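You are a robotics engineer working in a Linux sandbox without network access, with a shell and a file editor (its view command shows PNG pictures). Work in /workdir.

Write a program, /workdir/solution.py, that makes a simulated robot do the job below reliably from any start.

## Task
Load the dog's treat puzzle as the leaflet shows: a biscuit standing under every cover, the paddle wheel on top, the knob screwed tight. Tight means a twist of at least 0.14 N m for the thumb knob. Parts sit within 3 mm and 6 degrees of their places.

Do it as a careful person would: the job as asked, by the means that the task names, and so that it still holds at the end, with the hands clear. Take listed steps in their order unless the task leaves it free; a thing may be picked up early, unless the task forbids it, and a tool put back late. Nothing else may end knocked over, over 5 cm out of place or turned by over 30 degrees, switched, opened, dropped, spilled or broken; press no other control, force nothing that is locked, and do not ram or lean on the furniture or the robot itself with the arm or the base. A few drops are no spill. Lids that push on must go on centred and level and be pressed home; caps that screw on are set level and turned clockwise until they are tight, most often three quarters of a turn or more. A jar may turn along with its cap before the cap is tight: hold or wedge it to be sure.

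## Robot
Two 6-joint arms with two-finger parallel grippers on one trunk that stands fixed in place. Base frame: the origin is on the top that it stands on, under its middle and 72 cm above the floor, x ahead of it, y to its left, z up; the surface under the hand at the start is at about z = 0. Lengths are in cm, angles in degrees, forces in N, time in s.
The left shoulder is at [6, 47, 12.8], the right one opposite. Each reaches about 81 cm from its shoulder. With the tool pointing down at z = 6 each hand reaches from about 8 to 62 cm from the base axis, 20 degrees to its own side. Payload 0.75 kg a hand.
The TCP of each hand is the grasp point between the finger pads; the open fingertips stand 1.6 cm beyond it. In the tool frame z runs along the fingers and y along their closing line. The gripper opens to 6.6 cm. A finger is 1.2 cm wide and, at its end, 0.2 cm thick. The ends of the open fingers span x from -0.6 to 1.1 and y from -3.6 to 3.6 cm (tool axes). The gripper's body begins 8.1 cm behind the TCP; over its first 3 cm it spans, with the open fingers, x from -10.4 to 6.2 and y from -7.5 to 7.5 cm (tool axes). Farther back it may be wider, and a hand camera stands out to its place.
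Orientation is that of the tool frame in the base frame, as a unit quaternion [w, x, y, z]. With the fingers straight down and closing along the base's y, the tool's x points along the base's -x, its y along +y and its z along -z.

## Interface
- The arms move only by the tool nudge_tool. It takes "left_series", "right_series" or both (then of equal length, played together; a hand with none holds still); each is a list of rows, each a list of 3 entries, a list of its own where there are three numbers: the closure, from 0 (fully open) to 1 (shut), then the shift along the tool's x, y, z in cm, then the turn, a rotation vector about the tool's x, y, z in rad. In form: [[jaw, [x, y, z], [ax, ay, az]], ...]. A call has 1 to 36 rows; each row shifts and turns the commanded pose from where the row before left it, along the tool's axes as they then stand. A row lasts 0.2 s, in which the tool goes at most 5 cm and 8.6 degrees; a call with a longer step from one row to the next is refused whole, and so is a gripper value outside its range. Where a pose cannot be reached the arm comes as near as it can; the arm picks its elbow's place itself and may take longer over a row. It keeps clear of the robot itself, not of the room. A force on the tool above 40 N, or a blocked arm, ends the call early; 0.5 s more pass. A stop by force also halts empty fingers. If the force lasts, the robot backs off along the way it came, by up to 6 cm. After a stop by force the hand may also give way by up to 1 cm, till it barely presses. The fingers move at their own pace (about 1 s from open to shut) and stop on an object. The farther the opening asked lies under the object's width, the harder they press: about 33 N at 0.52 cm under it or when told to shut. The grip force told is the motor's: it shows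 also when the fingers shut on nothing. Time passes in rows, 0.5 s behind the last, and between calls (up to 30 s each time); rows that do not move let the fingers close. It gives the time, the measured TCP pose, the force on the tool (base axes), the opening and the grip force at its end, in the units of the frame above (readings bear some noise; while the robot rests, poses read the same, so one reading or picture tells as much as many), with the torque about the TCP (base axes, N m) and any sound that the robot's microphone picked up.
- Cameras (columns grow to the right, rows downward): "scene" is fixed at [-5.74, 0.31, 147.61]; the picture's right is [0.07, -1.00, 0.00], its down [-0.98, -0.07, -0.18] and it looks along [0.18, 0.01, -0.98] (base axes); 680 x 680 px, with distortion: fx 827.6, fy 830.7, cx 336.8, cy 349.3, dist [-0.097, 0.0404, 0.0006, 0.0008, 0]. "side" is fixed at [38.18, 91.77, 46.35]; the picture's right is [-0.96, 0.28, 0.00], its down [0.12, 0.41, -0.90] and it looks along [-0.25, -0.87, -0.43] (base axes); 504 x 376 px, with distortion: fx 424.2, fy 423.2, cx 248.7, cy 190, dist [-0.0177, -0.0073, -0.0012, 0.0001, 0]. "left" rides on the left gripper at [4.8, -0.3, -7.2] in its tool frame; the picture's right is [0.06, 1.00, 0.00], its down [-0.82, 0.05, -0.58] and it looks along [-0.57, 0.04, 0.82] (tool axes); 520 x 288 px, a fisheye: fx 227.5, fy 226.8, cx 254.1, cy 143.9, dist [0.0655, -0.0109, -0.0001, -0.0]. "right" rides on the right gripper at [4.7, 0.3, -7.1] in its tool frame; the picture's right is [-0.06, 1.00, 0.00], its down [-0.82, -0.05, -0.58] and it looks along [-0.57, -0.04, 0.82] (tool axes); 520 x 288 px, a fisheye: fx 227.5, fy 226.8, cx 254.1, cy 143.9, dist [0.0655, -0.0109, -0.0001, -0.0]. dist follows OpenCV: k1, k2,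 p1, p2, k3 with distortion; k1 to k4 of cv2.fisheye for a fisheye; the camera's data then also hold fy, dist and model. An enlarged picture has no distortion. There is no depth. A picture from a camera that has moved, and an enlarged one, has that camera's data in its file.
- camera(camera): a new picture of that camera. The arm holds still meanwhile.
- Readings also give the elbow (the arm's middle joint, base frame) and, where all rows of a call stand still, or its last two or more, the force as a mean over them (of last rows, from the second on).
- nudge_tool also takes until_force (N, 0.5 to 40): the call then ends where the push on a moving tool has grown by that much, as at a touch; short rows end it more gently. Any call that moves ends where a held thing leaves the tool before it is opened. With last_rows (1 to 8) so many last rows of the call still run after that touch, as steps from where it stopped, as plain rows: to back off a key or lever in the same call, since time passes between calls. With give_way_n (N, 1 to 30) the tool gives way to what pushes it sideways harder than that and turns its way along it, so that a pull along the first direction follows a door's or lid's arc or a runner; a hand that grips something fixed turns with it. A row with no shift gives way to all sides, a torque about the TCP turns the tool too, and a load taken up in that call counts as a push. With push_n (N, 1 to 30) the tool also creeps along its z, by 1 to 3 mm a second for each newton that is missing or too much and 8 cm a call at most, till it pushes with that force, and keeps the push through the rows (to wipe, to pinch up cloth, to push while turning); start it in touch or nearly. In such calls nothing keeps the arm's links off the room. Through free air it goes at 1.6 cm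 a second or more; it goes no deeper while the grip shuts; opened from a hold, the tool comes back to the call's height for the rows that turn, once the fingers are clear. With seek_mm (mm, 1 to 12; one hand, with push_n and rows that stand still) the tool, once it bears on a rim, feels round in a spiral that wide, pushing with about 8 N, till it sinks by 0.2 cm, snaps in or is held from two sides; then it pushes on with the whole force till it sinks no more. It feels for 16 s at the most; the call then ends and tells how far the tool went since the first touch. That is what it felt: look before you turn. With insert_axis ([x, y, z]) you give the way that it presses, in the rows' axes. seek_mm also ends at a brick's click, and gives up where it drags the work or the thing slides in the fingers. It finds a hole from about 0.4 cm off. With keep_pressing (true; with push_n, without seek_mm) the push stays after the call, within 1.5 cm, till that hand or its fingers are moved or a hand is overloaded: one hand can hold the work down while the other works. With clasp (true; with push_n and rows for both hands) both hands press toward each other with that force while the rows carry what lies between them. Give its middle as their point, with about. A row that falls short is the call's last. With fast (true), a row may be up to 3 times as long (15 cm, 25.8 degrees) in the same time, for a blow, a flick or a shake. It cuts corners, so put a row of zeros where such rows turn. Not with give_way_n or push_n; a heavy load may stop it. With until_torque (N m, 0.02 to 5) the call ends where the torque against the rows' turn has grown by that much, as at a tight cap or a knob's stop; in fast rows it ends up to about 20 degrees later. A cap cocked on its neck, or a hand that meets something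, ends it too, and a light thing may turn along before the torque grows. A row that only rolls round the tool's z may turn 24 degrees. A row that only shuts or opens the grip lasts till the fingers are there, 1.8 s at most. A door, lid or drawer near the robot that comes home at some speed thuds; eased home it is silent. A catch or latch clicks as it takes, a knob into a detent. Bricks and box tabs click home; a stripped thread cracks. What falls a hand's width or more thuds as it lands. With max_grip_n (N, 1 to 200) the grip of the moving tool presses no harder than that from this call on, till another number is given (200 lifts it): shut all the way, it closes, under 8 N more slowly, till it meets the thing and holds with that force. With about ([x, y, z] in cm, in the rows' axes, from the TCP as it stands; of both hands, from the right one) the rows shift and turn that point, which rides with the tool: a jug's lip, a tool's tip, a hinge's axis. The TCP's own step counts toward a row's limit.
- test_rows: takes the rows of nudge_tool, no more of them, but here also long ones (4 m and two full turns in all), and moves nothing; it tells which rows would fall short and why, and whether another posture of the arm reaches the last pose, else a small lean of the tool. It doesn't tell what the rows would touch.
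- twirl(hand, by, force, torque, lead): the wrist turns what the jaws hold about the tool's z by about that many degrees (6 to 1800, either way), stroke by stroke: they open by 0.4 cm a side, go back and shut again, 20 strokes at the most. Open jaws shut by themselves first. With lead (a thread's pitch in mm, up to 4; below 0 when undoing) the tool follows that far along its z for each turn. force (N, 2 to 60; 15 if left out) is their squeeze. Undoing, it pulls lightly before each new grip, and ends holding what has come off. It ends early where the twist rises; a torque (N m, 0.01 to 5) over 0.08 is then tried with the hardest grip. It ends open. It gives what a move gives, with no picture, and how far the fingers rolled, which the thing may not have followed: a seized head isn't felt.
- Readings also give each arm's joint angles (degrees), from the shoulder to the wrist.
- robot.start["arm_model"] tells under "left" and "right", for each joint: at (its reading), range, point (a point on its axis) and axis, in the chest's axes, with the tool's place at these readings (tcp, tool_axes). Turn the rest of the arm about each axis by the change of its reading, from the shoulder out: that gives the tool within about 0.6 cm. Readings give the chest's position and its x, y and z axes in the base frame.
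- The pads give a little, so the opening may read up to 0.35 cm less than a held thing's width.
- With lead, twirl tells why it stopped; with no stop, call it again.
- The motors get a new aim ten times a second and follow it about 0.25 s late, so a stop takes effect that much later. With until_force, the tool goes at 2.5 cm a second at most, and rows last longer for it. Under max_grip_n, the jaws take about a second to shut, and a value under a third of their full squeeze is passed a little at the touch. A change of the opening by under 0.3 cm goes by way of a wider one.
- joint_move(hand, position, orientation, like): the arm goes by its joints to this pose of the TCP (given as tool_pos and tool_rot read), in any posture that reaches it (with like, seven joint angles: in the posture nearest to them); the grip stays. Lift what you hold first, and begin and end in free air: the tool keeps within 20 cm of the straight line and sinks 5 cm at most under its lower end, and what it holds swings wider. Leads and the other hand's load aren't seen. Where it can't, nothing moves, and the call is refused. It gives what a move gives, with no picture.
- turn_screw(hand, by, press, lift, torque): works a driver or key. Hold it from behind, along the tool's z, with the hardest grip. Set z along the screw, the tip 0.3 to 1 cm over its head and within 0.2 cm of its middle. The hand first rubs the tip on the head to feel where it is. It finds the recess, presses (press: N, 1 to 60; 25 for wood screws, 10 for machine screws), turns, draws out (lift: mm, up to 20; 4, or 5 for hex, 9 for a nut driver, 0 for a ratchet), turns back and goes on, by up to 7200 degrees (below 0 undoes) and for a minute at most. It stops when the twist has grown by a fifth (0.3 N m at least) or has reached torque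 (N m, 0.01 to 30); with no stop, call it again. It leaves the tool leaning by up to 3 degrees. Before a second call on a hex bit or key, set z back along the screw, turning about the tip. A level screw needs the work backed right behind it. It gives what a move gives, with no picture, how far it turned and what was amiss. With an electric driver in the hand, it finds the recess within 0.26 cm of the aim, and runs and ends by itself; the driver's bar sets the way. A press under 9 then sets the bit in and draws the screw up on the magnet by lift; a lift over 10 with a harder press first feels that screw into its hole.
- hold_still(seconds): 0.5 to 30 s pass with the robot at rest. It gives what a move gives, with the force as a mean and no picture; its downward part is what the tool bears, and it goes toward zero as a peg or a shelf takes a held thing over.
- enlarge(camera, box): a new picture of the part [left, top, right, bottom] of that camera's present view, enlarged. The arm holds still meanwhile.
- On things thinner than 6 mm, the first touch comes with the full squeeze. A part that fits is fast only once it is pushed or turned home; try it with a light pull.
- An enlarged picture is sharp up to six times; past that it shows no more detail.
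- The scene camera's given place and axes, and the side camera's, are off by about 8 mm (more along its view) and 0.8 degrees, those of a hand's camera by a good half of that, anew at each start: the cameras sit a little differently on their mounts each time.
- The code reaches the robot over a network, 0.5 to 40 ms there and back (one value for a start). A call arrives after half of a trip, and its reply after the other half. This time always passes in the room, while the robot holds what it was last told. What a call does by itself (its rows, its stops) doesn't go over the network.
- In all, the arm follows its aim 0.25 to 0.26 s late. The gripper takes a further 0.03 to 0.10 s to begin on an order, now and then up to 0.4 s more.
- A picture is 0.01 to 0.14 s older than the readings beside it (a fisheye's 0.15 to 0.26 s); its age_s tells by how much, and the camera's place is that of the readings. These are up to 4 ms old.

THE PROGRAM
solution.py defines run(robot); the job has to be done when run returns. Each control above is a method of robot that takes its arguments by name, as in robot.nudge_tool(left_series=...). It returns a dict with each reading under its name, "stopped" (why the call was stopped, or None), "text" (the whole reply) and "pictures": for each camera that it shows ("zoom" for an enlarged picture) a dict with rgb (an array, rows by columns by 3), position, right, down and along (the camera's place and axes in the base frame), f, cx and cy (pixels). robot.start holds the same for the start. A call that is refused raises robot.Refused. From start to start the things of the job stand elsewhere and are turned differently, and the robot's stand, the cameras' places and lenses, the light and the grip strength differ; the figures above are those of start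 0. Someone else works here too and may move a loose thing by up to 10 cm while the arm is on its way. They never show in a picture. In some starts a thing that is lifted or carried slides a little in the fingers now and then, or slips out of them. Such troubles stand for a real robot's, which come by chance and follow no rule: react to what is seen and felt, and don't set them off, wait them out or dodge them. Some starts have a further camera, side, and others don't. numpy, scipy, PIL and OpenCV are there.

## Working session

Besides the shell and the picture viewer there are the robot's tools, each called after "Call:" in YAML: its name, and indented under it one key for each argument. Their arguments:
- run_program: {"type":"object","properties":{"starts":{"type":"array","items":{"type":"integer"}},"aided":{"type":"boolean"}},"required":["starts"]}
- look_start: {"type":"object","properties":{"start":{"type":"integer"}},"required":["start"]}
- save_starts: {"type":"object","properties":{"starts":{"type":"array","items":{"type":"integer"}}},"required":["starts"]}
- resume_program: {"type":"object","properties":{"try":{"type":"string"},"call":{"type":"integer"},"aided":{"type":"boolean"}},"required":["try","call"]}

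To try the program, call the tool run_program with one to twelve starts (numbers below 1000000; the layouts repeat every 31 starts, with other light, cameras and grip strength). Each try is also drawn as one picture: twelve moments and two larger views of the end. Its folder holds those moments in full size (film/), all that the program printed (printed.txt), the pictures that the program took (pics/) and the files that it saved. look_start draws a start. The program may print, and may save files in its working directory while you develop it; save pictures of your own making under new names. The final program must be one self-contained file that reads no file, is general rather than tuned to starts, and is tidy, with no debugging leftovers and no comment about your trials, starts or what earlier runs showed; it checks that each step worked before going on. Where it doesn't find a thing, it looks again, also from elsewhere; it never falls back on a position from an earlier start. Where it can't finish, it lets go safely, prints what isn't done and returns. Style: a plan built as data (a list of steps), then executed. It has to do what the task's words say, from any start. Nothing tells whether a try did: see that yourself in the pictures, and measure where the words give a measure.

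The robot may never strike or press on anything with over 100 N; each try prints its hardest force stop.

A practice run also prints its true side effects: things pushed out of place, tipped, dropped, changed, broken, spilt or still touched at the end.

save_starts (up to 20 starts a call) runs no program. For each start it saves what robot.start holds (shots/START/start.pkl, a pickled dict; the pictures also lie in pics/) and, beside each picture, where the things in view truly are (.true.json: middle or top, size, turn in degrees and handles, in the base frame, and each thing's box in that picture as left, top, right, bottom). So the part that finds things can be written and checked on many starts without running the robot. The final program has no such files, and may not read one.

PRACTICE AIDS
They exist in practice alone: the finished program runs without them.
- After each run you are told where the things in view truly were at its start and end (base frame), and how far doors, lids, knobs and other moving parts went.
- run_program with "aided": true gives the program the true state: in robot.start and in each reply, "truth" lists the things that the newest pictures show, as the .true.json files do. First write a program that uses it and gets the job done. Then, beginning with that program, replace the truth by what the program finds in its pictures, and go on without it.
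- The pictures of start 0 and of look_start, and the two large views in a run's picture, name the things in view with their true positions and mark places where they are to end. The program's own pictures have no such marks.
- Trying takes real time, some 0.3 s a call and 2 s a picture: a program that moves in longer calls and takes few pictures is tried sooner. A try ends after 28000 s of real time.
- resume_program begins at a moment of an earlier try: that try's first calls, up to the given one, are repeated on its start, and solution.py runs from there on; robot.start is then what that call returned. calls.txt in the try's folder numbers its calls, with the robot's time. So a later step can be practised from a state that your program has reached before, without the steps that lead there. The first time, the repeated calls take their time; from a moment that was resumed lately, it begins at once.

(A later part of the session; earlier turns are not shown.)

```bash
cd /workdir; cat dev/p8_job.py
```

```text
# ---------------------------------------------------------------- the job

# Postures of the right arm (the left one mirrors them): out of the way, and a round of views over its half of the table.
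PARKED = (14, -13, 98, 0, 95, 14)
SURVEY = [(27, -2, 98, 2, 113, 34), (9, -14, 107, 23, 95, 70), (55, -7, 100, 24, 81, 102), (55, 27, 60, 29, 95, 60),
          (68, 35, 40, 24, 117, 66), (51, 38, 42, 0, 115, 1), (75, 13, 74, 0, 93, -45), (48, 1, 97, 0, 82, -52),
          (43, 1, 95, -22, 103, -22)]
# Each further round of views has the waist and the wrist turned by some degrees.
SURVEY_CHANGES = np.array([(0, 0, 0, 0, 0, 0), (-4, 0, 0, 0, 0, 30), (3, 0, 0, 0, 0, -30)])
GRIP_FORCE, GENTLE_FORCE = 25, 15
# Where a part is aimed, try after try, beside the seen middle of its place.
SEARCH = [np.zeros(3)] * 2 + [turn("z", degrees) @ [0.17, 0, 0] for degrees in (0, 180, 90, 270)]
# The hand sinks by this much while its fingers shut.
SAG = 0.15
# The wrist's roll to either side while it screws, and the twist (N m) beyond its friction that counts as safely tight.
STROKE, TIGHT = 150, 0.27
# Above this cost a part is first set down elsewhere and taken anew, if that costs less.
AWKWARD = 6.0
Move = namedtuple("Move", "cost arm thing grip target place")


def mirrored(arm, joints):
    return np.array(joints, float) * [-arm.sign, 1, 1, -arm.sign, 1, -arm.sign]


def levelled(pose):
    return frame([*pose[:2, 3], 0], turn("z", yaw_of(pose)))


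def showing(kind):
    """What shows of a part in its place: a biscuit's foot is sunk in its well."""
    return [piece._replace(floor=SPIGOT_TOP + 0.1) for piece in kind.pieces] if kind is BISCUIT else kind.pieces


def tips_height(pose):
    return apply(pose, FINGER_TIP)[:, 2].min()


def aside(place, pose, grip):
    """A shift of the tool that lets its camera see the post's tip past the held part, and past a paddle that points to it."""
    paddle = place is WHEEL_PLACE and abs(wrap(np.degrees(np.arctan2(grip[0, 1], grip[0, 0])) - 90, 120)) < 30
    return turn("z", 55 * paddle) @ unit(pose[:3, 0] * [1, 1, 0]) * -2.6 * (place.threshold == POST_TOP)


class Job:
    def __init__(self, robot):
        self.arms = [Arm(robot, "left"), Arm(robot, "right")]
        self.board = self.bare = None
        self.things = []
        self.twists = []
        self.rounds = 0
        self.upset = self.tight = self.checked = False

    # ------------------------------------------------------------ what is known

    def seated(self):
        return [thing for thing in self.things if thing.place]

    def vacant(self, places):
        return [place for place in places if all(thing.place is not place for thing in self.things)]

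    def uncovered(self):
        """The seated parts that have nothing on top of them."""
        return [thing for thing in self.seated() if not any(
            np.hypot(*(other.seat - thing.seat)[:2, 3]) < 1 and other.middle()[2] > thing.middle()[2] for other in self.seated())]

    def set_board(self, pose):
        self.board = levelled(pose)
        for thing in self.seated():
            thing.pose = self.board @ thing.seat

    def board_model(self):
        """The board as it looks with the parts that are on it."""
        return BOARD + [Piece(apply(thing.seat, piece.corners), piece.colour if thing.kind in COVERS.values() else None, 0.1)
                        for thing in self.seated() for piece in thing.kind.pieces if piece.facing is None]

    def fit_seated(self, thing, pictures, slack=0.3):
        """A part's pose on the board, where its neighbours may hide it; it has about that much room to the sides."""
        others = [Piece(apply(inverse(thing.pose) @ other.pose, piece.corners), None)
                  for other in self.seated() if other is not thing for piece in other.kind.pieces if piece.facing is None]
        turning = 10 if thing.kind.period else 0.1
        return fit_model(pictures, showing(thing.kind) + others, thing.pose, belief([slack, slack, 0.4], [1, 1, turning]), 0.5)

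    def seat_error(self, thing, pictures):
        """How far a seated part is seen to be from its place, as a shift and a turn; None if it is not there."""
        fit = self.fit_seated(thing, pictures)
        error = twist_to(nearest(likenesses(thing.kind, self.board @ thing.place.pose), fit.pose), fit.pose)
        LOG(None, "note", name=thing.kind.name, share=fit.share, seen=fit.seen, error=error * [1, 1, 1, 57, 57, 57])  #DEV
        return error if fit.share > 0.45 and np.hypot(*error[:2]) < 0.6 and error[2] < 0.75 else None

    def obstacles(self, thing=None, place=None):
        """Upright cylinders round everything but a part and the place that it goes to."""
        x, y = self.board[:2, 3]
        around = [(x, y, 1.0, POST_TOP)] + [(*apply(self.board, well)[:2], 2.0, SPIGOT_TOP) for well in WELLS]
        around += [cylinder for other in self.things if other is not thing for cylinder in other.cylinders()]
        if place:
            foot = (self.board @ place.pose)[:3, 3]
            around = [cylinder for cylinder in around if np.hypot(*(cylinder[:2] - foot[:2])) > 1]
        return ROBOT_BODY + [(x, y, BOARD_RADIUS, DECK)] + around

    # ------------------------------------------------------------ looking round

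    def park(self, arm):
        joints = mirrored(arm, PARKED)
        if np.abs(arm.joints - joints).max() > 5:
            arm.move(route(arm, arm.tool(joints)))

    def use(self, arm):
        for other in self.arms:
            if other is not arm:
                self.park(other)

    def survey(self):
        """Pictures of the whole table from both hands, as pairs (arm, picture)."""
        views, change = [], SURVEY_CHANGES[self.rounds % len(SURVEY_CHANGES)]
        self.rounds += 1
        for arm in self.arms:
            self.use(arm)
            self.park(arm)
            for joints in SURVEY + change:
                arm.move([mirrored(arm, joints)])
                views.append((arm, arm.look()))
            arm.move([mirrored(arm, PARKED)])
        return views

    def find_mount(self, arm):
        """Find where the hand's camera truly sits; glare on the fingers calls for another posture."""
        fits = []
        for joints in (PARKED, *SURVEY[:4]):
            arm.move([mirrored(arm, joints)])
            fits.append(arm.fit_fingers())
            if fits[-1].share > 0.92:
                break
        best = max(fits, key=lambda fit: fit.share)
        if best.share < 0.7:
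            raise Trouble(f"the {arm.side} camera does not show its fingers")
        arm.mount = inverse(best.pose) @ arm.given_mount
        self.park(arm)

    def get_ready(self):
        """Find where the cameras sit and how the arms err, then the board and the parts."""
        for arm in self.arms:
            self.find_mount(arm)
        for _ in range(3):
            views = self.survey()
            for arm in self.arms:
                arm.wood = wood_of([picture for owner, picture in views if owner is arm])
            for arm, picture in views:
                picture.wood = arm.wood
            sights = [(arm, picture, find_board(picture)) for arm, picture in views]
            sights = [sight for sight in sights if sight[2].share > 0.7 and sight[2].seen > 150]
            if any(sum(sight[0] is arm for sight in sights) < 3 for arm in self.arms):
                continue
            board, misfits = calibrate(self.arms, sights)
            LOG(None, "calibrated", board=board, misfits=misfits)  #DEV
            if np.mean(misfits < 2.5) > 0.8:
                for arm, picture in views:
                    picture.camera = arm.tool(picture.joints) @ arm.mount
                self.set_board(board)
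                return self.take_stock([picture for _, picture in views])
        raise Trouble("the board was not seen clearly")

    def take_stock(self, pictures):
        """Strike off the seated parts that are no longer in their places, and find all the loose ones."""
        sound = []
        for _ in range(3):
            for thing in self.uncovered():
                if thing in sound or self.seat_error(thing, nearest_views(pictures, thing.middle())) is not None:
                    sound.append(thing)
                else:
                    thing.place = None
        self.things = self.seated() + loose_parts(pictures, self.board, self.seated())
        self.bare = bare_table(pictures)

    def look_again(self):
        """Find the board and the loose parts anew."""
        pictures = [picture for _, picture in self.survey()]
        fit = fit_model(pictures, self.board_model(), self.board, belief([1, 1, 0.1], [0.1, 0.1, 4]), 1.2)
        if fit.share < 0.5:
            fit = max((find_board(picture, self.board_model()) for picture in pictures), key=lambda fit: fit.seen * fit.share ** 4)
            fit = fit._replace(pose=nearest(fit.pose @ frames(np.zeros(3), turns("z", [0, 180])), self.board))
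        if fit.share > 0.5:
            self.set_board(fit.pose)
        self.take_stock(pictures)
        self.upset = False

    # ------------------------------------------------------------ choosing

    def costs_at(self, kind, pose, obstacles, place=None):
        costs = grip_costs(self.arms, kind, pose, obstacles)
        if place and kind is not BISCUIT:
            # A hand that leans back shows its camera too little of the board for a close fit.
            costs += beyond(-np.array(TILTS), 0, 9 if kind is WHEEL else 16)
        if place is KNOB_PLACE:
            costs[:, 1:] = np.inf
        return np.minimum(costs, 200)

    def move_for(self, thing, costs, target, place):
        arm, tilt = np.unravel_index(np.argmin(costs), costs.shape)
        return Move(costs.min(), self.arms[arm], thing, grip_of(thing.kind, TILTS[tilt]), target, place)

    def free_spots(self, thing):
        """Poses on bare table with room for a part and the fingers round it, the nearest to it first."""
        room = thing.kind.radius + (8.5 if thing.kind is WHEEL else 1.5)
        spots = TABLE[::8, ::8][(mean_over(self.bare, 0, room) > 0.93)[::8, ::8]]
        spots = spots[(spots[:, 0] > 10) & (spots[:, 0] < FRONT - 4) & (np.abs(spots[:, 1]) < 45)]
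        for x, y, radius, _ in self.obstacles(thing):
            spots = spots[np.hypot(spots[:, 0] - x, spots[:, 1] - y) > radius + room + 0.5]
        return [frame(spot) for spot in spots[np.argsort(np.linalg.norm(spots - thing.middle(), axis=1))]]

    def cheapest(self, places):
        """The next move: parts are matched to the places so that no awkward pair is left over."""
        things = [thing for thing in self.things if not thing.place and any(place.kind is thing.kind for place in places)]
        if not things:
            raise Trouble(f"no loose {places[0].kind.name} was found")
        picks = [self.costs_at(thing.kind, thing.pose, self.obstacles(thing)) for thing in things]
        puts = [self.costs_at(place.kind, self.board @ place.pose, self.obstacles(None, place), place) for place in places]
        table = np.array([[min((pick + put).min(), 20) if thing.kind is place.kind else 1e3 for place, put in zip(places, puts)]
                          for thing, pick in zip(things, picks)])
        i, j = min(zip(*linear_sum_assignment(table)), key=lambda pair: table[pair] - 4 * (tilt_of(things[pair[0]].pose) > 45))
        thing, place = things[i], places[j]
        move = self.move_for(thing, picks[i] + puts[j], self.board @ place.pose, place)
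        if move.cost > AWKWARD:
            for spot in self.free_spots(thing)[:30]:
                there = self.costs_at(thing.kind, spot, self.obstacles(thing))
                relay = self.move_for(thing, picks[i] + there + (there + puts[j]).min() + 2.5, spot, None)
                move = min(move, relay, key=lambda option: option.cost)
        LOG(None, "choose", name=thing.kind.name, cost=move.cost, side_=move.arm.side, grip=move.grip, pose=thing.pose, target=move.target, relay=move.place is None)  #DEV
        return move

    def reachable(self, arm, pose):
        """Ask the robot whether the tool gets to a pose and a little farther; if not, that posture is shunned."""
        farther = shifted(pose, 0.6 * (unit((arm.shoulder - pose)[:3, 3] * [1, 1, 0]) - UP))
        if arm.can_follow(route(arm, pose) + [arm.joints_for(farther)]):
            return True
        arm.shunned.append(arm.joints_for(pose))
        return False

    def choose(self, places):
        """The cheapest move that the arm can make."""
        for _ in range(25):
            cost, arm, thing, grip, target, place = move = self.cheapest(places)
            if cost > 45:
                break
            self.use(arm)
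            ends = (thing.pose, self.obstacles(thing)), (target, self.obstacles(thing, place))
            if all(self.reachable(arm, best_pose(arm, thing.kind, pose, grip, obstacles)[1]) for pose, obstacles in ends):
                return move
        raise Trouble(f"there is no way to bring the {thing.kind.name} to its place")

    # ------------------------------------------------------------ handling

    def pick(self, move):
        arm, thing, kind = move.arm, move.thing, move.thing.kind
        _, pose = best_pose(arm, kind, thing.pose, move.grip, self.obstacles(thing))
        rise = max(cylinder[3] for cylinder in thing.cylinders()) - tips_height(pose) + 1.2
        arm.jaw = 0.0
        arm.move(route(arm, shifted(pose, (rise + 1.0) * UP)))
        picture = arm.look() if kind is WHEEL else arm.look(thing.middle(), 2 * kind.radius + 4)
        fit = fit_resting([picture], kind, thing.pose, 0.7)
        if fit.share < 0.5:
            raise Trouble(f"the {kind.name} is no longer where it was")
        thing.pose = fit.pose
        pose = nearest(tool_poses(kind, thing.pose, move.grip), pose)
        self.grasp(arm, kind, pose, rise)
        found = inverse(arm.tool()) @ thing.pose
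        if found[:3, 2] @ move.grip[:3, 2] < 0:
            found = end_for_end(kind, found)
        arm.held, arm.grip = thing, frame(found[:3, 3] * [1, 0, 1], nearest(likenesses(kind, move.grip), found)[:3, :3])
        if thing.place:
            thing.place = None
            arm.lift(3.0)

    def grasp(self, arm, kind, pose, rise, tolerance=0.12):
        """Come down on a pose from that far above it and shut the fingers."""
        arm.jaw = 1 - (kind.width + 2 * CLEARANCE) / FULL_GAP
        if arm.settle(shifted(pose, rise * UP), PAD, tolerance) > 0.4:
            arm.shunned.append(arm.joints_for(pose))
            raise Trouble(f"the {arm.side} hand does not get over the {kind.name}")
        if arm.lower(pose[2, 3] + SAG, rise - 0.6) > 0.6:
            arm.lift(rise)
            arm.shunned.append(arm.joints_for(pose))
            raise Trouble(f"the fingers met something beside the {kind.name}")
        arm.set_gap(0, max_grip_n=GENTLE_FORCE if kind is BISCUIT else GRIP_FORCE)
        if not -0.6 < arm.gap - kind.width < 0.45:
            raise Trouble(f"the fingers did not close on the {kind.name}")

    def check_grip(self, arm, picture, pieces=None):
        """Measure how the part sits in the fingers; those with a round body may have turned in them."""
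        kind, tool = arm.held.kind, arm.tool(picture.joints)
        turning = np.diag(np.radians([0, 0, 0, 0, 0, 10 * (kind in (WHEEL, KNOB))]) ** 2)
        for reach in (0.5, 1.3):
            spread = np.linalg.inv(belief([0.4, 0.06, 0.4], [0.5, 6 * reach, 0.5], arm.grip[:3, :3])) + turning
            fit = fit_model([picture], pieces or kind.pieces, tool @ arm.grip, np.linalg.inv(spread), reach)
            if fit.share > 0.5:
                arm.grip = inverse(tool) @ fit.pose
                return fit.pose
        raise Trouble(f"the {kind.name} is not seen in the hand")

    def check_board(self, pictures):
        fit = fit_model(pictures, self.board_model(), self.board, belief([0.5, 0.5, 0.15], [0.25, 0.25, 2]), 0.6)
        if fit.share < 0.5:
            raise Trouble("the board is no longer where it was")
        self.set_board(fit.pose)
        return fit.pose

    def close_views(self, arm, thing):
        """An enlarged picture of a seated part and a wide one, with the camera's pose taken from the board."""
        pictures = [arm.look(thing.middle(), 2 * thing.kind.radius + 4), arm.look()]
        seen = self.check_board(pictures)
        for picture in pictures:
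            picture.camera = self.board @ inverse(seen) @ picture.camera
        return pictures

    def aim(self, arm, place):
        """Look at the held part and the board together; gives the pose at which the part belongs."""
        kind = arm.held.kind
        pictures = [arm.look(apply(arm.tool() @ arm.grip, UP * kind.height / 3), 2 * kind.radius + 5), arm.look()]
        pose = self.check_grip(arm, pictures[0])
        for picture in pictures:
            for piece in kind.pieces:
                picture.paint(picture.blocked, apply(inverse(picture.camera) @ pose, piece.corners), 0.1)
        return self.check_board(pictures) @ place.pose

    def insert(self, arm, place):
        """Lower the held part into its place."""
        kind = arm.held.kind
        _, pose = best_pose(arm, kind, self.board @ place.pose, arm.grip, self.obstacles(arm.held, place))
        rise = place.threshold - place.pose[2, 3] + 0.8
        for attempt, offset in enumerate(SEARCH):
            lookout = shifted(pose, (rise + 0.4) * UP + aside(place, pose, arm.grip))
            arm.move(route(arm, lookout))
            arm.settle(lookout, arm.grip[:3, 3], 0.4, tries=2)
            target = self.aim(arm, place)
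            pose = shifted(nearest(tool_poses(kind, target, arm.grip), pose), offset)
            if arm.settle(shifted(pose, rise * UP), arm.grip[:3, 3], 0.05) > 0.3:
                arm.shunned.append(arm.joints_for(pose))
                raise Trouble(f"the {arm.side} hand does not get over the place of the {kind.name}")
            # The fingertips stay out of the wells, where a biscuit drops the last bit by itself; a cover is pressed home.
            spare = max(0.05, SPIGOT_TOP + 0.35 - tips_height(pose)) if kind is BISCUIT else -0.12 if place in COVER_PLACES else 0.05
            arm.lower(pose[2, 3] + spare, first=1.9)
            seen = self.check_grip(arm, arm.look(apply(target, UP * kind.height / 2), 2 * kind.radius + 4), showing(kind))
            LOG(arm, "inserted", name=kind.name, target=target, seen=seen, grip=arm.grip, goal=pose)  #DEV
            error = (seen - target)[:3, 3] - offset
            askew = place is KNOB_PLACE and tilt_of(seen) > 4.5
            limit = 0.36 + 0.08 * attempt if place in COVER_PLACES else spare + 0.6
            if error[2] < limit and np.hypot(*error[:2]) < 0.5 and not askew:
                return
            arm.lift(pose[2, 3] + rise - arm.tool()[2, 3] + 0.5)
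        arm.shunned.append(arm.joints_for(pose))
        raise Trouble(f"the {kind.name} does not go into its place")

    def release(self, arm):
        """Open the fingers and, once they are truly open, draw them off."""
        gap = min(arm.gap + 2 * CLEARANCE + 0.8, FULL_GAP)
        arm.held = None
        arm.set_gap(gap)
        for _ in range(3):
            if arm.gap < gap - 0.6:
                arm.set_gap(gap)
            if arm.gap < gap - 0.6:
                arm.lift(0.4)
        arm.lift(3.5)

    def set_down(self, arm, spot):
        """Stand the held part on the table."""
        thing = arm.held
        _, pose = best_pose(arm, thing.kind, spot, arm.grip, self.obstacles(thing))
        arm.move(route(arm, shifted(pose, 2 * UP)))
        with suppress(Trouble):
            self.check_grip(arm, arm.look(apply(arm.tool() @ arm.grip, UP * thing.kind.height / 2), 2 * thing.kind.radius + 4))
        pose = nearest(tool_poses(thing.kind, spot, arm.grip), pose)
        arm.settle(shifted(pose, 1.5 * UP), arm.grip[:3, 3], 0.3)
        arm.lower(pose[2, 3] - 0.1)
        thing.pose = levelled(arm.tool() @ arm.grip)
        self.release(arm)

    def put(self, arm, thing, place):
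        """Leave the held part in its place; tells how far from it the part is then seen."""
        self.insert(arm, place)
        thing.place, thing.seat = place, frame(place.pose[:3, 3], turn("z", yaw_of(inverse(self.board) @ arm.tool() @ arm.grip)))
        self.set_board(self.board)
        self.checked = False
        if place is KNOB_PLACE:
            self.tight = False
            self.wind(arm, thing)
        self.release(arm)
        error = self.seat_error(thing, self.close_views(arm, thing))
        if error is None:
            raise Trouble(f"the {thing.kind.name} is not seen in its place")
        return error

    def bring(self, places):
        """Bring one part to a fitting place among these, or to a spot from which it will get there."""
        _, arm, thing, _, target, place = move = self.choose(self.vacant(places))
        for _ in range(3):
            self.pick(move)
            if place is None:
                return self.set_down(arm, target)
            error = self.put(arm, thing, place)
            if place not in COVER_PLACES or (error[2] < 0.35 and np.hypot(*error[3:5]) < np.radians(2.7)):
                return
        raise Trouble(f"the {thing.kind.name} stays wedged on its rim")

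    def clear_hands(self):
        """Set down what is still held, and open the hands."""
        for arm in self.arms:
            if arm.held and not arm.held.place and arm.gap > 0.5 * arm.held.kind.width:
                self.set_down(arm, self.free_spots(arm.held)[0])
            elif arm.jaw > 0.9:
                self.release(arm)
            arm.held, arm.jaw = None, 0.0

    # ------------------------------------------------------------ screwing

    def check_knob(self, arm, knob):
        """Measure the knob's turn and height on the post."""
        fit = self.fit_seated(knob, self.close_views(arm, knob)[:1], slack=0.06)
        if fit.share < 0.4:
            raise Trouble("the knob is not seen on the post")
        knob.seat = frame(fit.pose[2, 3] * UP, turn("z", yaw_of(fit.pose) - yaw_of(self.board)))
        self.set_board(self.board)
        LOG(None, "note", knob=fit.pose[:3, 3], share=fit.share, yaw=yaw_of(fit.pose), board=yaw_of(self.board))  #DEV

    def wind(self, arm, knob):
        """Turn the gripped knob as far as the wrist goes, gently where it resists; tells whether it became tight.

        Most readings are of the knob running free, so their median is the wrist's own friction."""
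        start, twist, step = arm.tool(), 0.0, 4
        for _ in range(100):
            if twist > TIGHT or arm.joints[5] > STROKE:
                break
            self.twists.append(arm.roll(step))
            twist = self.twists[-1] - np.clip(np.median(self.twists), 0.1, 0.22)
            step = 12 if twist < 0.08 and step == 12 else 3 if twist > 0.04 else 12
            LOG(arm, "note", twist=twist, raw=self.twists[-1], q=arm.joints[5], lag=arm.aim[5] - arm.joints[5], z=arm.tool()[2, 3], g=arm.gap)  #DEV
        knob.seat = knob.seat @ frame(axes=turn("z", yaw_of(arm.tool()) - yaw_of(start)))
        self.set_board(self.board)
        return twist > TIGHT

    def catch_thread(self, arm):
        """A knob that has missed the thread lies low on the post; raised to the thread's start, it takes hold."""
        height, lead = arm.tool()[2, 3], arm.aim - arm.joints
        arm.lift(1.2)
        arm.play([arm.joints + lead])
        arm.lower(min(arm.tool()[2, 3], height + 0.75))

    def tighten(self):
        """Take the knob with the wrist wound back and turn it, stroke after stroke, till it is tight and down on the wheel."""
        knob = next(thing for thing in self.seated() if thing.kind is KNOB)
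        grip = grip_of(KNOB, 0)
        arm = self.arms[np.argmin(self.costs_at(KNOB, knob.pose, self.obstacles(knob, KNOB_PLACE))[:, 0])]
        self.use(arm)
        for stroke in range(9):
            poses = tool_poses(KNOB, knob.pose, grip)
            pose = poses[np.argmin(np.abs(arm.joints_for(poses)[:, 5] + STROKE - 25))]
            arm.move(route(arm, shifted(pose, 3.2 * UP)))
            self.check_knob(arm, knob)
            pose = nearest(tool_poses(KNOB, knob.pose, grip), pose)
            self.grasp(arm, KNOB, shifted(pose, UP * max(0, KNOB_HOME + 0.6 - tips_height(pose))), 2.2, 0.07)
            if stroke == 0 and knob.seat[2, 3] < KNOB_HOME + 0.45:
                self.catch_thread(arm)
            tight = self.wind(arm, knob)
            self.release(arm)
            if tight:
                self.check_knob(arm, knob)
                self.tight = knob.seat[2, 3] < KNOB_HOME + 0.5
                break
        if not self.tight:
            raise Trouble("the knob does not draw down tight")

    def check_all(self):
        self.look_again()
        self.checked = True

    def withdraw(self):
        self.clear_hands()
        for arm in self.arms:
            self.park(arm)


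Step = namedtuple("Step", "name act done")


def filling(name, places):
    return Step(name, lambda job: job.bring(places), lambda job: not job.vacant(places))


PLAN = [
    Step("find the board and the parts", Job.get_ready, lambda job: job.bare is not None),
    filling("stand a biscuit in every well", WELL_PLACES),
    filling("put a cover over every biscuit", COVER_PLACES),
    filling("slide the hub onto the post", [HUB_PLACE]),
    filling("put the paddle wheel on top", [WHEEL_PLACE]),
    filling("set the knob on the post", [KNOB_PLACE]),
    Step("screw the knob tight", Job.tighten, lambda job: job.tight),
    Step("check the whole puzzle", Job.check_all, lambda job: job.checked),
]
MOST_ACTS, MOST_SETBACKS = 70, 7


def run(robot):
    """Work on the first step of the plan that is not done, so that whatever comes undone is done anew."""
    RECORD.append(dict(tag="start", truth=robot.start.get("truth"))); LOG.fits = True  #DEV
    try:  #DEV
        work(robot)  #DEV
    finally:  #DEV
        SAVE()  #DEV
def work(robot):  #DEV
    job = Job(robot)
    setbacks = 0
    for _ in range(MOST_ACTS):
        pending = [step for step in PLAN if not step.done(job)]
        if not pending or setbacks > MOST_SETBACKS:
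            break
        try:
            if job.upset:
                job.clear_hands()
                job.look_again()
            else:
                seated = len(job.seated())
                pending[0].act(job)
                setbacks *= len(job.seated()) == seated
        except Trouble as trouble:
            print(f"Setback at '{pending[0].name}': {trouble}")
            LOG(None, "trouble", text=str(trouble))  #DEV
            job.upset = job.bare is not None
            setbacks += 1
    try:
        job.withdraw()
    except Trouble as trouble:
        print(f"The hands are not clear: {trouble}")
    pending = [step.name for step in PLAN if not step.done(job)]
    print("Not done: " + "; ".join(pending) if pending else "The puzzle is loaded.")
```

```bash
cd /workdir; cat dev/p0_dev.py dev/p1_geom.py dev/p2_kin.py dev/p3_vision.py
```

```text
import pickle  #DEV
RECORD = []  #DEV
def LOG(arm, tag, **data):  #DEV
    if tag == "fit":  #DEV
        if not getattr(LOG, "fits", False): return  #DEV
        data["pictures"] = [getattr(p, "index", None) for p in data["pictures"]]  #DEV
    if tag == "look":  #DEV
        p = data["picture"]; p.index = len(RECORD); raw = dict(data.pop("raw")); raw["rgb"] = cv2.imencode(".png", raw["rgb"])[1]  #DEV
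        data = dict(raw=raw, truth=data["truth"], camera=p.camera, pjoints=p.joints, wood=p.wood, mount=arm.mount, errors=arm.errors)  #DEV
    if "pieces" in data: data["pieces"] = [tuple(q) for q in data["pieces"]]  #DEV
    if "fit" in data: data["fit"] = tuple(data["fit"])  #DEV
    if arm is not None: data.update(side=arm.side, joints=arm.joints, tool=arm.tool(), gap=arm.gap, reply={k: v for k, v in arm.reply.items() if k != "pictures"})  #DEV
    RECORD.append(dict(tag=tag, **data))  #DEV
def SAVE():  #DEV
    pickle.dump(RECORD, open("log.pkl", "wb"))  #DEV
from collections import namedtuple
from contextlib import suppress
from dataclasses import dataclass

import cv2
import numpy as np
from scipy.ndimage import gaussian_filter1d, map_coordinates
from scipy.optimize import least_squares, linear_sum_assignment
from scipy.spatial.transform import Rotation

# ---------------------------------------------------------------- geometry

UP = np.array([0.0, 0.0, 1.0])
DOWN = np.diag([-1.0, 1.0, -1.0])


def spin(rotvec):
    return cv2.Rodrigues(np.asarray(rotvec, float))[0]


def turn(axis, degrees):
    return spin(np.eye(3)["xyz".index(axis)] * np.radians(degrees))


def rotvec(matrix):
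    return Rotation.from_matrix(matrix).as_rotvec()


def frame(position=(0, 0, 0), axes=None):
    pose = np.eye(4)
    pose[:3, 3] = position
    if axes is not None:
        pose[:3, :3] = axes
    return pose


def inverse(pose):
    return frame(-pose[:3, :3].T @ pose[:3, 3], pose[:3, :3].T)


def apply(pose, points):
    return np.asarray(points, float) @ pose[:3, :3].T + pose[:3, 3]


def shifted(pose, offset):
    return frame(pose[:3, 3] + offset, pose[:3, :3])


def twisted(pose, twist):
    """The pose moved by a shift and a turn, both in its own axes."""
    return pose @ frame(twist[:3], spin(twist[3:]))


def twist_to(pose, other):
    step = inverse(pose) @ other
    return np.r_[step[:3, 3], rotvec(step[:3, :3])]


def yaw_of(pose):
    return np.degrees(np.arctan2(pose[1, 0], pose[0, 0]))


def tilt_of(pose):
    return np.degrees(np.arccos(np.clip(pose[2, 2], -1, 1)))


def wrap(degrees, period=360.0):
    return (degrees + period / 2) % period - period / 2


def unit(vectors):
    return vectors / (np.linalg.norm(vectors, axis=-1, keepdims=True) + 1e-12)


def belief(shift, degrees, axes=np.eye(3)):
    """The information matrix of a pose that is known to so many cm and degrees.

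    These count along outer axes, in which the pose's own are given."""
    sigma = np.r_[np.ones(3) * shift, np.radians(np.ones(3) * degrees)]
    root = np.kron(np.eye(2), axes) / sigma[:, None]
    return root.T @ root


def ring(sides, half_width, z):
    """Corners of a regular polygon with a flat towards x; no sides is a circle."""
    count = sides or 40
    angles = (np.arange(count) + 0.5) * 2 * np.pi / count
    radius = half_width / np.cos(np.pi / count)
    return np.c_[radius * np.cos(angles), radius * np.sin(angles), np.full(count, z)]


def prism(sides, half_width, bottom, top, bevel=0.0, foot_bevel=0.0, drop=None):
    """Corners of an upright prism; the bevel at its top reaches down by drop."""
    return np.vstack([ring(sides, half_width - foot_bevel, bottom), ring(sides, half_width, bottom + foot_bevel),
                      ring(sides, half_width, top - (drop or bevel)), ring(sides, half_width - bevel, top)])

# ---------------------------------------------------------------- kinematics

UPPER_ARM, FOREARM, HAND, CROOK = 30.594, 30.0, 20.0, 11.31
FLANGE = np.array([[0.0, 0, 1], [0, 1, 0], [-1, 0, 0]])
JOINT_RANGE = np.array([[-170, -100, 19, -150, 12, -171], [170, 68, 170, 150, 124, 171]])


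def turns(axis, degrees):
    """Rotations about a base axis, for any number of angles."""
    angles = np.radians(degrees)
    i, j = {"x": (1, 2), "y": (2, 0), "z": (0, 1)}[axis]
    result = np.tile(np.eye(3), np.shape(angles) + (1, 1))
    result[..., i, i] = result[..., j, j] = np.cos(angles)
    result[..., j, i] = np.sin(angles)
    result[..., i, j] = -np.sin(angles)
    return result


def frames(positions, axes):
    poses = np.zeros(np.broadcast_shapes(np.shape(positions)[:-1], np.shape(axes)[:-2]) + (4, 4))
    poses[..., :3, :3], poses[..., :3, 3], poses[..., 3, 3] = axes, positions, 1
    return poses


def chain(joints):
    """The tool's pose, seen from the shoulder, at these joint angles."""
    q = np.moveaxis(np.asarray(joints, float), -1, 0)
    waist = turns("z", q[0])
    upper = waist @ turns("y", q[1] + CROOK - 90)
    fore = waist @ turns("y", q[1] + q[2] - 90)
    axes = fore @ turns("x", q[3]) @ turns("y", q[4]) @ turns("x", q[5]) @ FLANGE
    return frames(UPPER_ARM * upper[..., 0] + FOREARM * fore[..., 0] + HAND * axes[..., 2], axes)


def unchain(poses, reach=UPPER_ARM + FOREARM - 1e-6):
    """The joint angles for tool poses seen from the shoulder, with the wrist drawn in to reach."""
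    x, y, z = np.moveaxis(poses[..., :3, 3] - HAND * poses[..., :3, 2], -1, 0)
    span = np.clip(np.sqrt(x * x + y * y + z * z), 5, reach)
    rise = np.arccos((UPPER_ARM ** 2 + span ** 2 - FOREARM ** 2) / (2 * UPPER_ARM * span))
    bend = np.arccos((UPPER_ARM ** 2 + FOREARM ** 2 - span ** 2) / (2 * UPPER_ARM * FOREARM))
    waist = np.degrees(np.arctan2(y, x))
    shoulder = 90 - CROOK - np.degrees(np.arctan2(z, np.hypot(x, y)) + rise)
    elbow = 180 + CROOK - np.degrees(bend)
    fore = turns("z", waist) @ turns("y", shoulder + elbow - 90)
    m = np.swapaxes(fore, -1, -2) @ poses[..., :3, :3] @ FLANGE.T
    wrist = np.degrees([np.arctan2(m[..., 1, 0], -m[..., 2, 0]), np.arccos(np.clip(m[..., 0, 0], -1, 1)),
                        np.arctan2(m[..., 0, 1], m[..., 0, 2])])
    return np.stack([waist, shoulder, elbow, *wrist], -1)
# ---------------------------------------------------------------- pictures

# Colours as log(red / green) and log(blue / green), relative to the table's wood; gloss turns red and orange pink.
HUES = {"teal": [(-0.95, 0.22)], "red": [(0.94, 0.14), (0.42, 0.3)], "orange": [(0.46, -0.49), (0.42, -0.1)],
        "yellow": [(0.02, -0.89)], "blue": [(-0.51, 0.72)], "tan": [(0.2, -0.36)], "core": [(0.42, 0.14)]}
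WOOD = (0.13, -0.16, 4.84)


def ramp(values, low, high):
    return np.clip((values - low) / (high - low), 0, 1)


def hue_likeness(a, b, hue):
    strength = np.hypot(*hue)
    depth = (a * hue[0] + b * hue[1]) / strength ** 2
    across = np.abs(a * hue[1] - b * hue[0]) / strength
    return ramp(depth, 0.22, 0.7) * ramp(-across / (0.1 + 0.25 * strength * np.maximum(depth, 0.3)), -1.6, -0.8)


class Picture:
    """A camera picture with its lens and the camera's pose; points are in the camera's axes."""

    def __init__(self, raw, wood=WOOD):
        self.rgb = raw["rgb"].astype(np.float32)
        self.focal = np.array([raw["f"], raw.get("fy", raw["f"])])
        self.centre = np.array([raw["cx"], raw["cy"]])
        self.fisheye = np.array(raw["dist"], float) if raw.get("model") == "fisheye" else None
        self.wood = np.array(wood)
        self.camera = np.eye(4)
        self.size = np.array(self.rgb.shape[1::-1])
        self.blocked = np.zeros(self.rgb.shape[:2], np.uint8)

    def pixels(self, points):
        side, depth = points[..., :2], points[..., 2:]
        if self.fisheye is None:
            return side / np.maximum(depth, 1e-3) * self.focal + self.centre
        radius = np.linalg.norm(side, axis=-1, keepdims=True) + 1e-9
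        angle = np.minimum(np.arctan2(radius, depth), 1.5)
        bent = angle * np.polyval(np.r_[self.fisheye[::-1], 1], angle ** 2)
        return side * bent / radius * self.focal + self.centre

    def rays(self, pixels):
        side = (np.asarray(pixels, float) - self.centre) / self.focal
        if self.fisheye is None:
            return unit(np.concatenate([side, np.ones_like(side[..., :1])], -1))
        bent = np.linalg.norm(side, axis=-1, keepdims=True) + 1e-9
        angle = bent
        for _ in range(6):
            angle = bent / np.polyval(np.r_[self.fisheye[::-1], 1], angle ** 2)
        return np.concatenate([side / bent * np.sin(angle), np.cos(angle)], -1)

    def colours(self, pixels):
        at = [pixels[..., 1], pixels[..., 0]]
        return np.stack([map_coordinates(self.rgb[..., c], at, order=1, mode="nearest") for c in range(3)], -1)

    def inside(self, pixels, border=2):
        return np.all((pixels >= border) & (pixels <= self.size - 1 - border), -1)

    def free(self, pixels, mask=None):
        """Which pixels lie in the picture and are not hidden."""
        at = np.clip(np.rint(pixels), 0, self.size - 1).astype(int)
        return self.inside(pixels) & ((self.blocked if mask is None else mask)[at[..., 1], at[..., 0]] == 0)

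    def paint(self, mask, corners, margin=0.0):
        """Mark the outline of a convex body in a mask, wider by a margin in cm."""
        corners = corners[corners[:, 2] > 0.5]
        if len(corners) < 3:
            return
        points, _ = along(outline(corners), 0.3)
        polygon = np.clip(np.rint(self.pixels(points)), -4000, 4000).astype(np.int32)
        cv2.fillPoly(mask, [polygon], 1)
        if margin:
            width = 2 * margin * self.focal[0] / np.linalg.norm(corners, axis=1).mean()
            cv2.polylines(mask, [polygon], True, 1, int(max(2, round(width))))

    def tones(self, rgb):
        """Hue (two values) and log brightness, relative to the wood."""
        log = np.log(rgb + 4)
        return (log[..., 0] - log[..., 1] - self.wood[0], log[..., 2] - log[..., 1] - self.wood[1],
                log.mean(-1) - self.wood[2])

    def likeness(self, colour, rgb):
        """How much each pixel looks like a named colour, from 0 to 1."""
        a, b, light = self.tones(rgb)
        if colour == "cream":
            return ramp(a, -0.55, -0.25) * ramp(-b, -0.5, -0.3)
        if colour == "ivory":
            return ramp(b - a + 0.35 * light, 0, 1)
        if colour == "black":
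            return ramp(-light, 0.15, 0.6) * ramp(b - a, 0.05, 0.28) * ramp(a, -0.6, -0.4) * ramp(-b, -0.62, -0.48)
        if colour == "dark":
            return ramp(-light, -0.4, 1.6)
        if colour == "glossy":
            return np.maximum(ramp(-light, 0.3, 1.2), ramp(b - a, 0.3, 0.55))
        if colour == "steel":
            return ramp(a, -0.65, -0.3)
        return np.max([hue_likeness(a, b, hue) for hue in HUES[colour]], axis=0)


def outline(corners):
    """The corners of a convex body that form its silhouette, in order."""
    flat = corners[:, :2] / np.maximum(corners[:, 2:], 0.3)
    return corners[cv2.convexHull((flat * 1000).astype(np.float32), returnPoints=False)[:, 0]]


def along(loop, step):
    """Evenly spaced points on a closed polygon and the direction at each."""
    edges = np.roll(loop, -1, 0) - loop
    lengths = np.linalg.norm(edges, axis=1) + 1e-9
    ends = np.cumsum(lengths)
    count = int(np.clip(ends[-1] / step, 16, 400))
    at = (np.arange(count) + 0.5) * ends[-1] / count
    index = np.minimum(np.searchsorted(ends, at), len(loop) - 1)
    ahead = edges[index] / lengths[index, None]
    return loop[index] + ahead * (at - ends[index] + lengths[index])[:, None], ahead


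# ---------------------------------------------------------------- fitting models to edges

# A convex body or, with a facing direction, a flat mark. A colour that begins
# with "-" surrounds the piece instead of filling it; "any" takes every edge.
# What lies under the floor, a height in the room, is sunk in a hole.
Piece = namedtuple("Piece", "corners colour weight facing floor", defaults=(1.0, None, -np.inf))
Fit = namedtuple("Fit", "pose seen share information")
NUDGES = [twisted(np.eye(4), 1e-4 * axis) for axis in np.eye(6)]


def edge_samples(picture, pieces, pose):
    """The visible outline points of a model: position, pixel, outward normal, piece."""
    hidden = picture.blocked.copy()
    placed = [apply(pose, piece.corners) for piece in pieces]
    nearness = [np.linalg.norm(corners.mean(0)) + 1e3 * (np.ptp(piece.corners[:, 0]) > 20) - 4 * (piece.facing is not None)
                for piece, corners in zip(pieces, placed)]
    heights = [-round(piece.corners[:, 2].max() + 0.3 * (piece.facing is not None), 1) for piece in pieces]
    samples = []
    for index in sorted(range(len(pieces)), key=lambda i: (heights[i], nearness[i])):
        piece, corners = pieces[index], placed[index]
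        middle = corners.mean(0)
        if corners[:, 2].max() < 1 or (piece.facing is not None and (pose[:3, :3] @ piece.facing) @ unit(middle) > -0.25):
            continue
        if piece.colour:
            points, ahead = along(outline(corners), np.linalg.norm(middle) * 2.5 / (picture.focal[0] * 227) ** 0.5)
            pixels = picture.pixels(points)
            tangent = unit(picture.pixels(points + 0.01 * ahead) - pixels)
            normal = np.c_[tangent[:, 1], -tangent[:, 0]]
            keep = picture.free(pixels, hidden) & (points[:, 2] > 1) & (apply(picture.camera, points)[:, 2] > piece.floor)
            if keep.any():
                samples.append((points[keep], pixels[keep], normal[keep], piece))
        if piece.facing is None:
            picture.paint(hidden, corners, 0.08)
    return samples


def find_edges(picture, pixels, normal, colour, reach):
    """Along each normal, the offset of the edge where the colour ends, and its clearness.

    Gloss and shade wash colours out, so within a short reach an edge of any sort counts too."""
    soft = 1.0 if picture.fisheye is not None else 1.4
    offsets = np.arange(-reach - 3 * soft, reach + 3 * soft + 0.1, 0.5)
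    line = pixels[:, None] + offsets[None, :, None] * normal[:, None]
    tangent = np.c_[-normal[:, 1], normal[:, 0]][:, None]
    rgb = sum(picture.colours(line + k * soft * tangent) for k in (-1, 0, 1)) / 3
    drop = np.linalg.norm(gaussian_filter1d(np.log(rgb + 8), 2 * soft, axis=1, order=1, mode="nearest"), axis=2) * 10 * soft
    if colour != "any":
        like = picture.likeness(colour.lstrip("-"), rgb) * (-1 if colour[0] == "-" else 1)
        fading = -gaussian_filter1d(like, 2.4 * soft, axis=1, order=1, mode="nearest") * 6 * soft
        drop = fading + 0.25 * ramp(drop, 0.15, 0.5) * (reach < 4 * soft)
    usable = picture.free(line) & (np.abs(offsets) <= reach)
    best = np.argmax(drop * usable * np.exp(-0.5 * (offsets / (0.8 * reach)) ** 2), 1)
    rows = np.arange(len(best))
    slope = np.linalg.norm(gaussian_filter1d(rgb, 1.4, axis=1, order=1, mode="nearest"), axis=2)
    near = np.abs(offsets - offsets[best][:, None]) <= 1.5 * soft
    peak = np.clip(np.argmax(slope * near, 1), 1, len(offsets) - 2)
    before, top, after = slope[rows, peak - 1], slope[rows, peak], slope[rows, peak + 1]
    true_peak = (top >= before) & (top >= after)
    fine = offsets[peak] + 0.25 * np.clip((before - after) / np.minimum(before - 2 * top + after, -1e-6), -1, 1)
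    clear = ramp(drop[rows, best] * usable[rows, best], 0.1, 0.4) * np.where(true_peak, 1, 0.4)
    return np.where(true_peak, fine, offsets[best]), clear


class Matches:
    """A model's outline points, paired with edges that lie within so many pixels in one picture."""

    def __init__(self, picture, pieces, pose, width):
        self.picture, self.width = picture, width
        local = inverse(picture.camera) @ pose
        columns = [(np.zeros((0, 3)), np.zeros((0, 2)), np.zeros((0, 2)), [], [])]
        for points, pixels, normal, piece in edge_samples(picture, pieces, local):
            offset, clear = find_edges(picture, pixels, normal, piece.colour, width)
            columns.append((apply(inverse(local), points), pixels + offset[:, None] * normal, normal, clear,
                            np.full(len(clear), piece.weight)))
        self.points, self.found, self.normal, self.clear, self.trust = map(np.concatenate, zip(*columns))

    def misfit(self, pose):
        """How far each point lies from its edge, in widths."""
        pixels = self.picture.pixels(apply(inverse(self.picture.camera) @ pose, self.points))
        return np.sum((pixels - self.found) * self.normal, 1) / self.width


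def fit_model(pictures, pieces, guess, prior, reach):
    """A model's pose from its edges, which are sought within reach cm of a guess with this information matrix."""
    pose = guess
    for progress in np.linspace(0, 1, 5):
        views = []
        for picture in pictures:
            fine = 2.0 if picture.fisheye is not None else 3.0
            coarse = max(reach * picture.focal[0] / np.linalg.norm(picture.camera[:3, 3] - guess[:3, 3]), fine + 1)
            views.append(Matches(picture, pieces, pose, coarse * (fine / coarse) ** progress))
        clear, trust = np.concatenate([view.clear for view in views]), np.concatenate([view.trust for view in views])
        if len(clear) < 8:
            return Fit(guess, 0, 0.0, prior)

        def misfit(candidate):
            return np.concatenate([view.misfit(candidate) for view in views])

        error = misfit(pose)
        jacobian = np.array([(misfit(pose @ nudge) - error) / 1e-4 for nudge in NUDGES]).T
        for shrink in (0.7, 0.4, 0.25):
            weight = trust * clear / (1 + (error / shrink) ** 2) ** 2 / 0.6 ** 2
            information = jacobian.T @ (jacobian * weight[:, None]) + prior
            pose = twisted(pose, np.linalg.solve(information, prior @ twist_to(pose, guess) - jacobian.T @ (weight * error)))
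            error = misfit(pose)
    good = (np.abs(error) < 0.5) & (clear > 0.3)
    fit = Fit(pose, int(good.sum()), float(np.average(good, weights=trust)), information)
    LOG(None, "fit", pictures=pictures, pieces=pieces, guess=guess, prior=prior, reach=reach, fit=fit)  #DEV
    return fit
```

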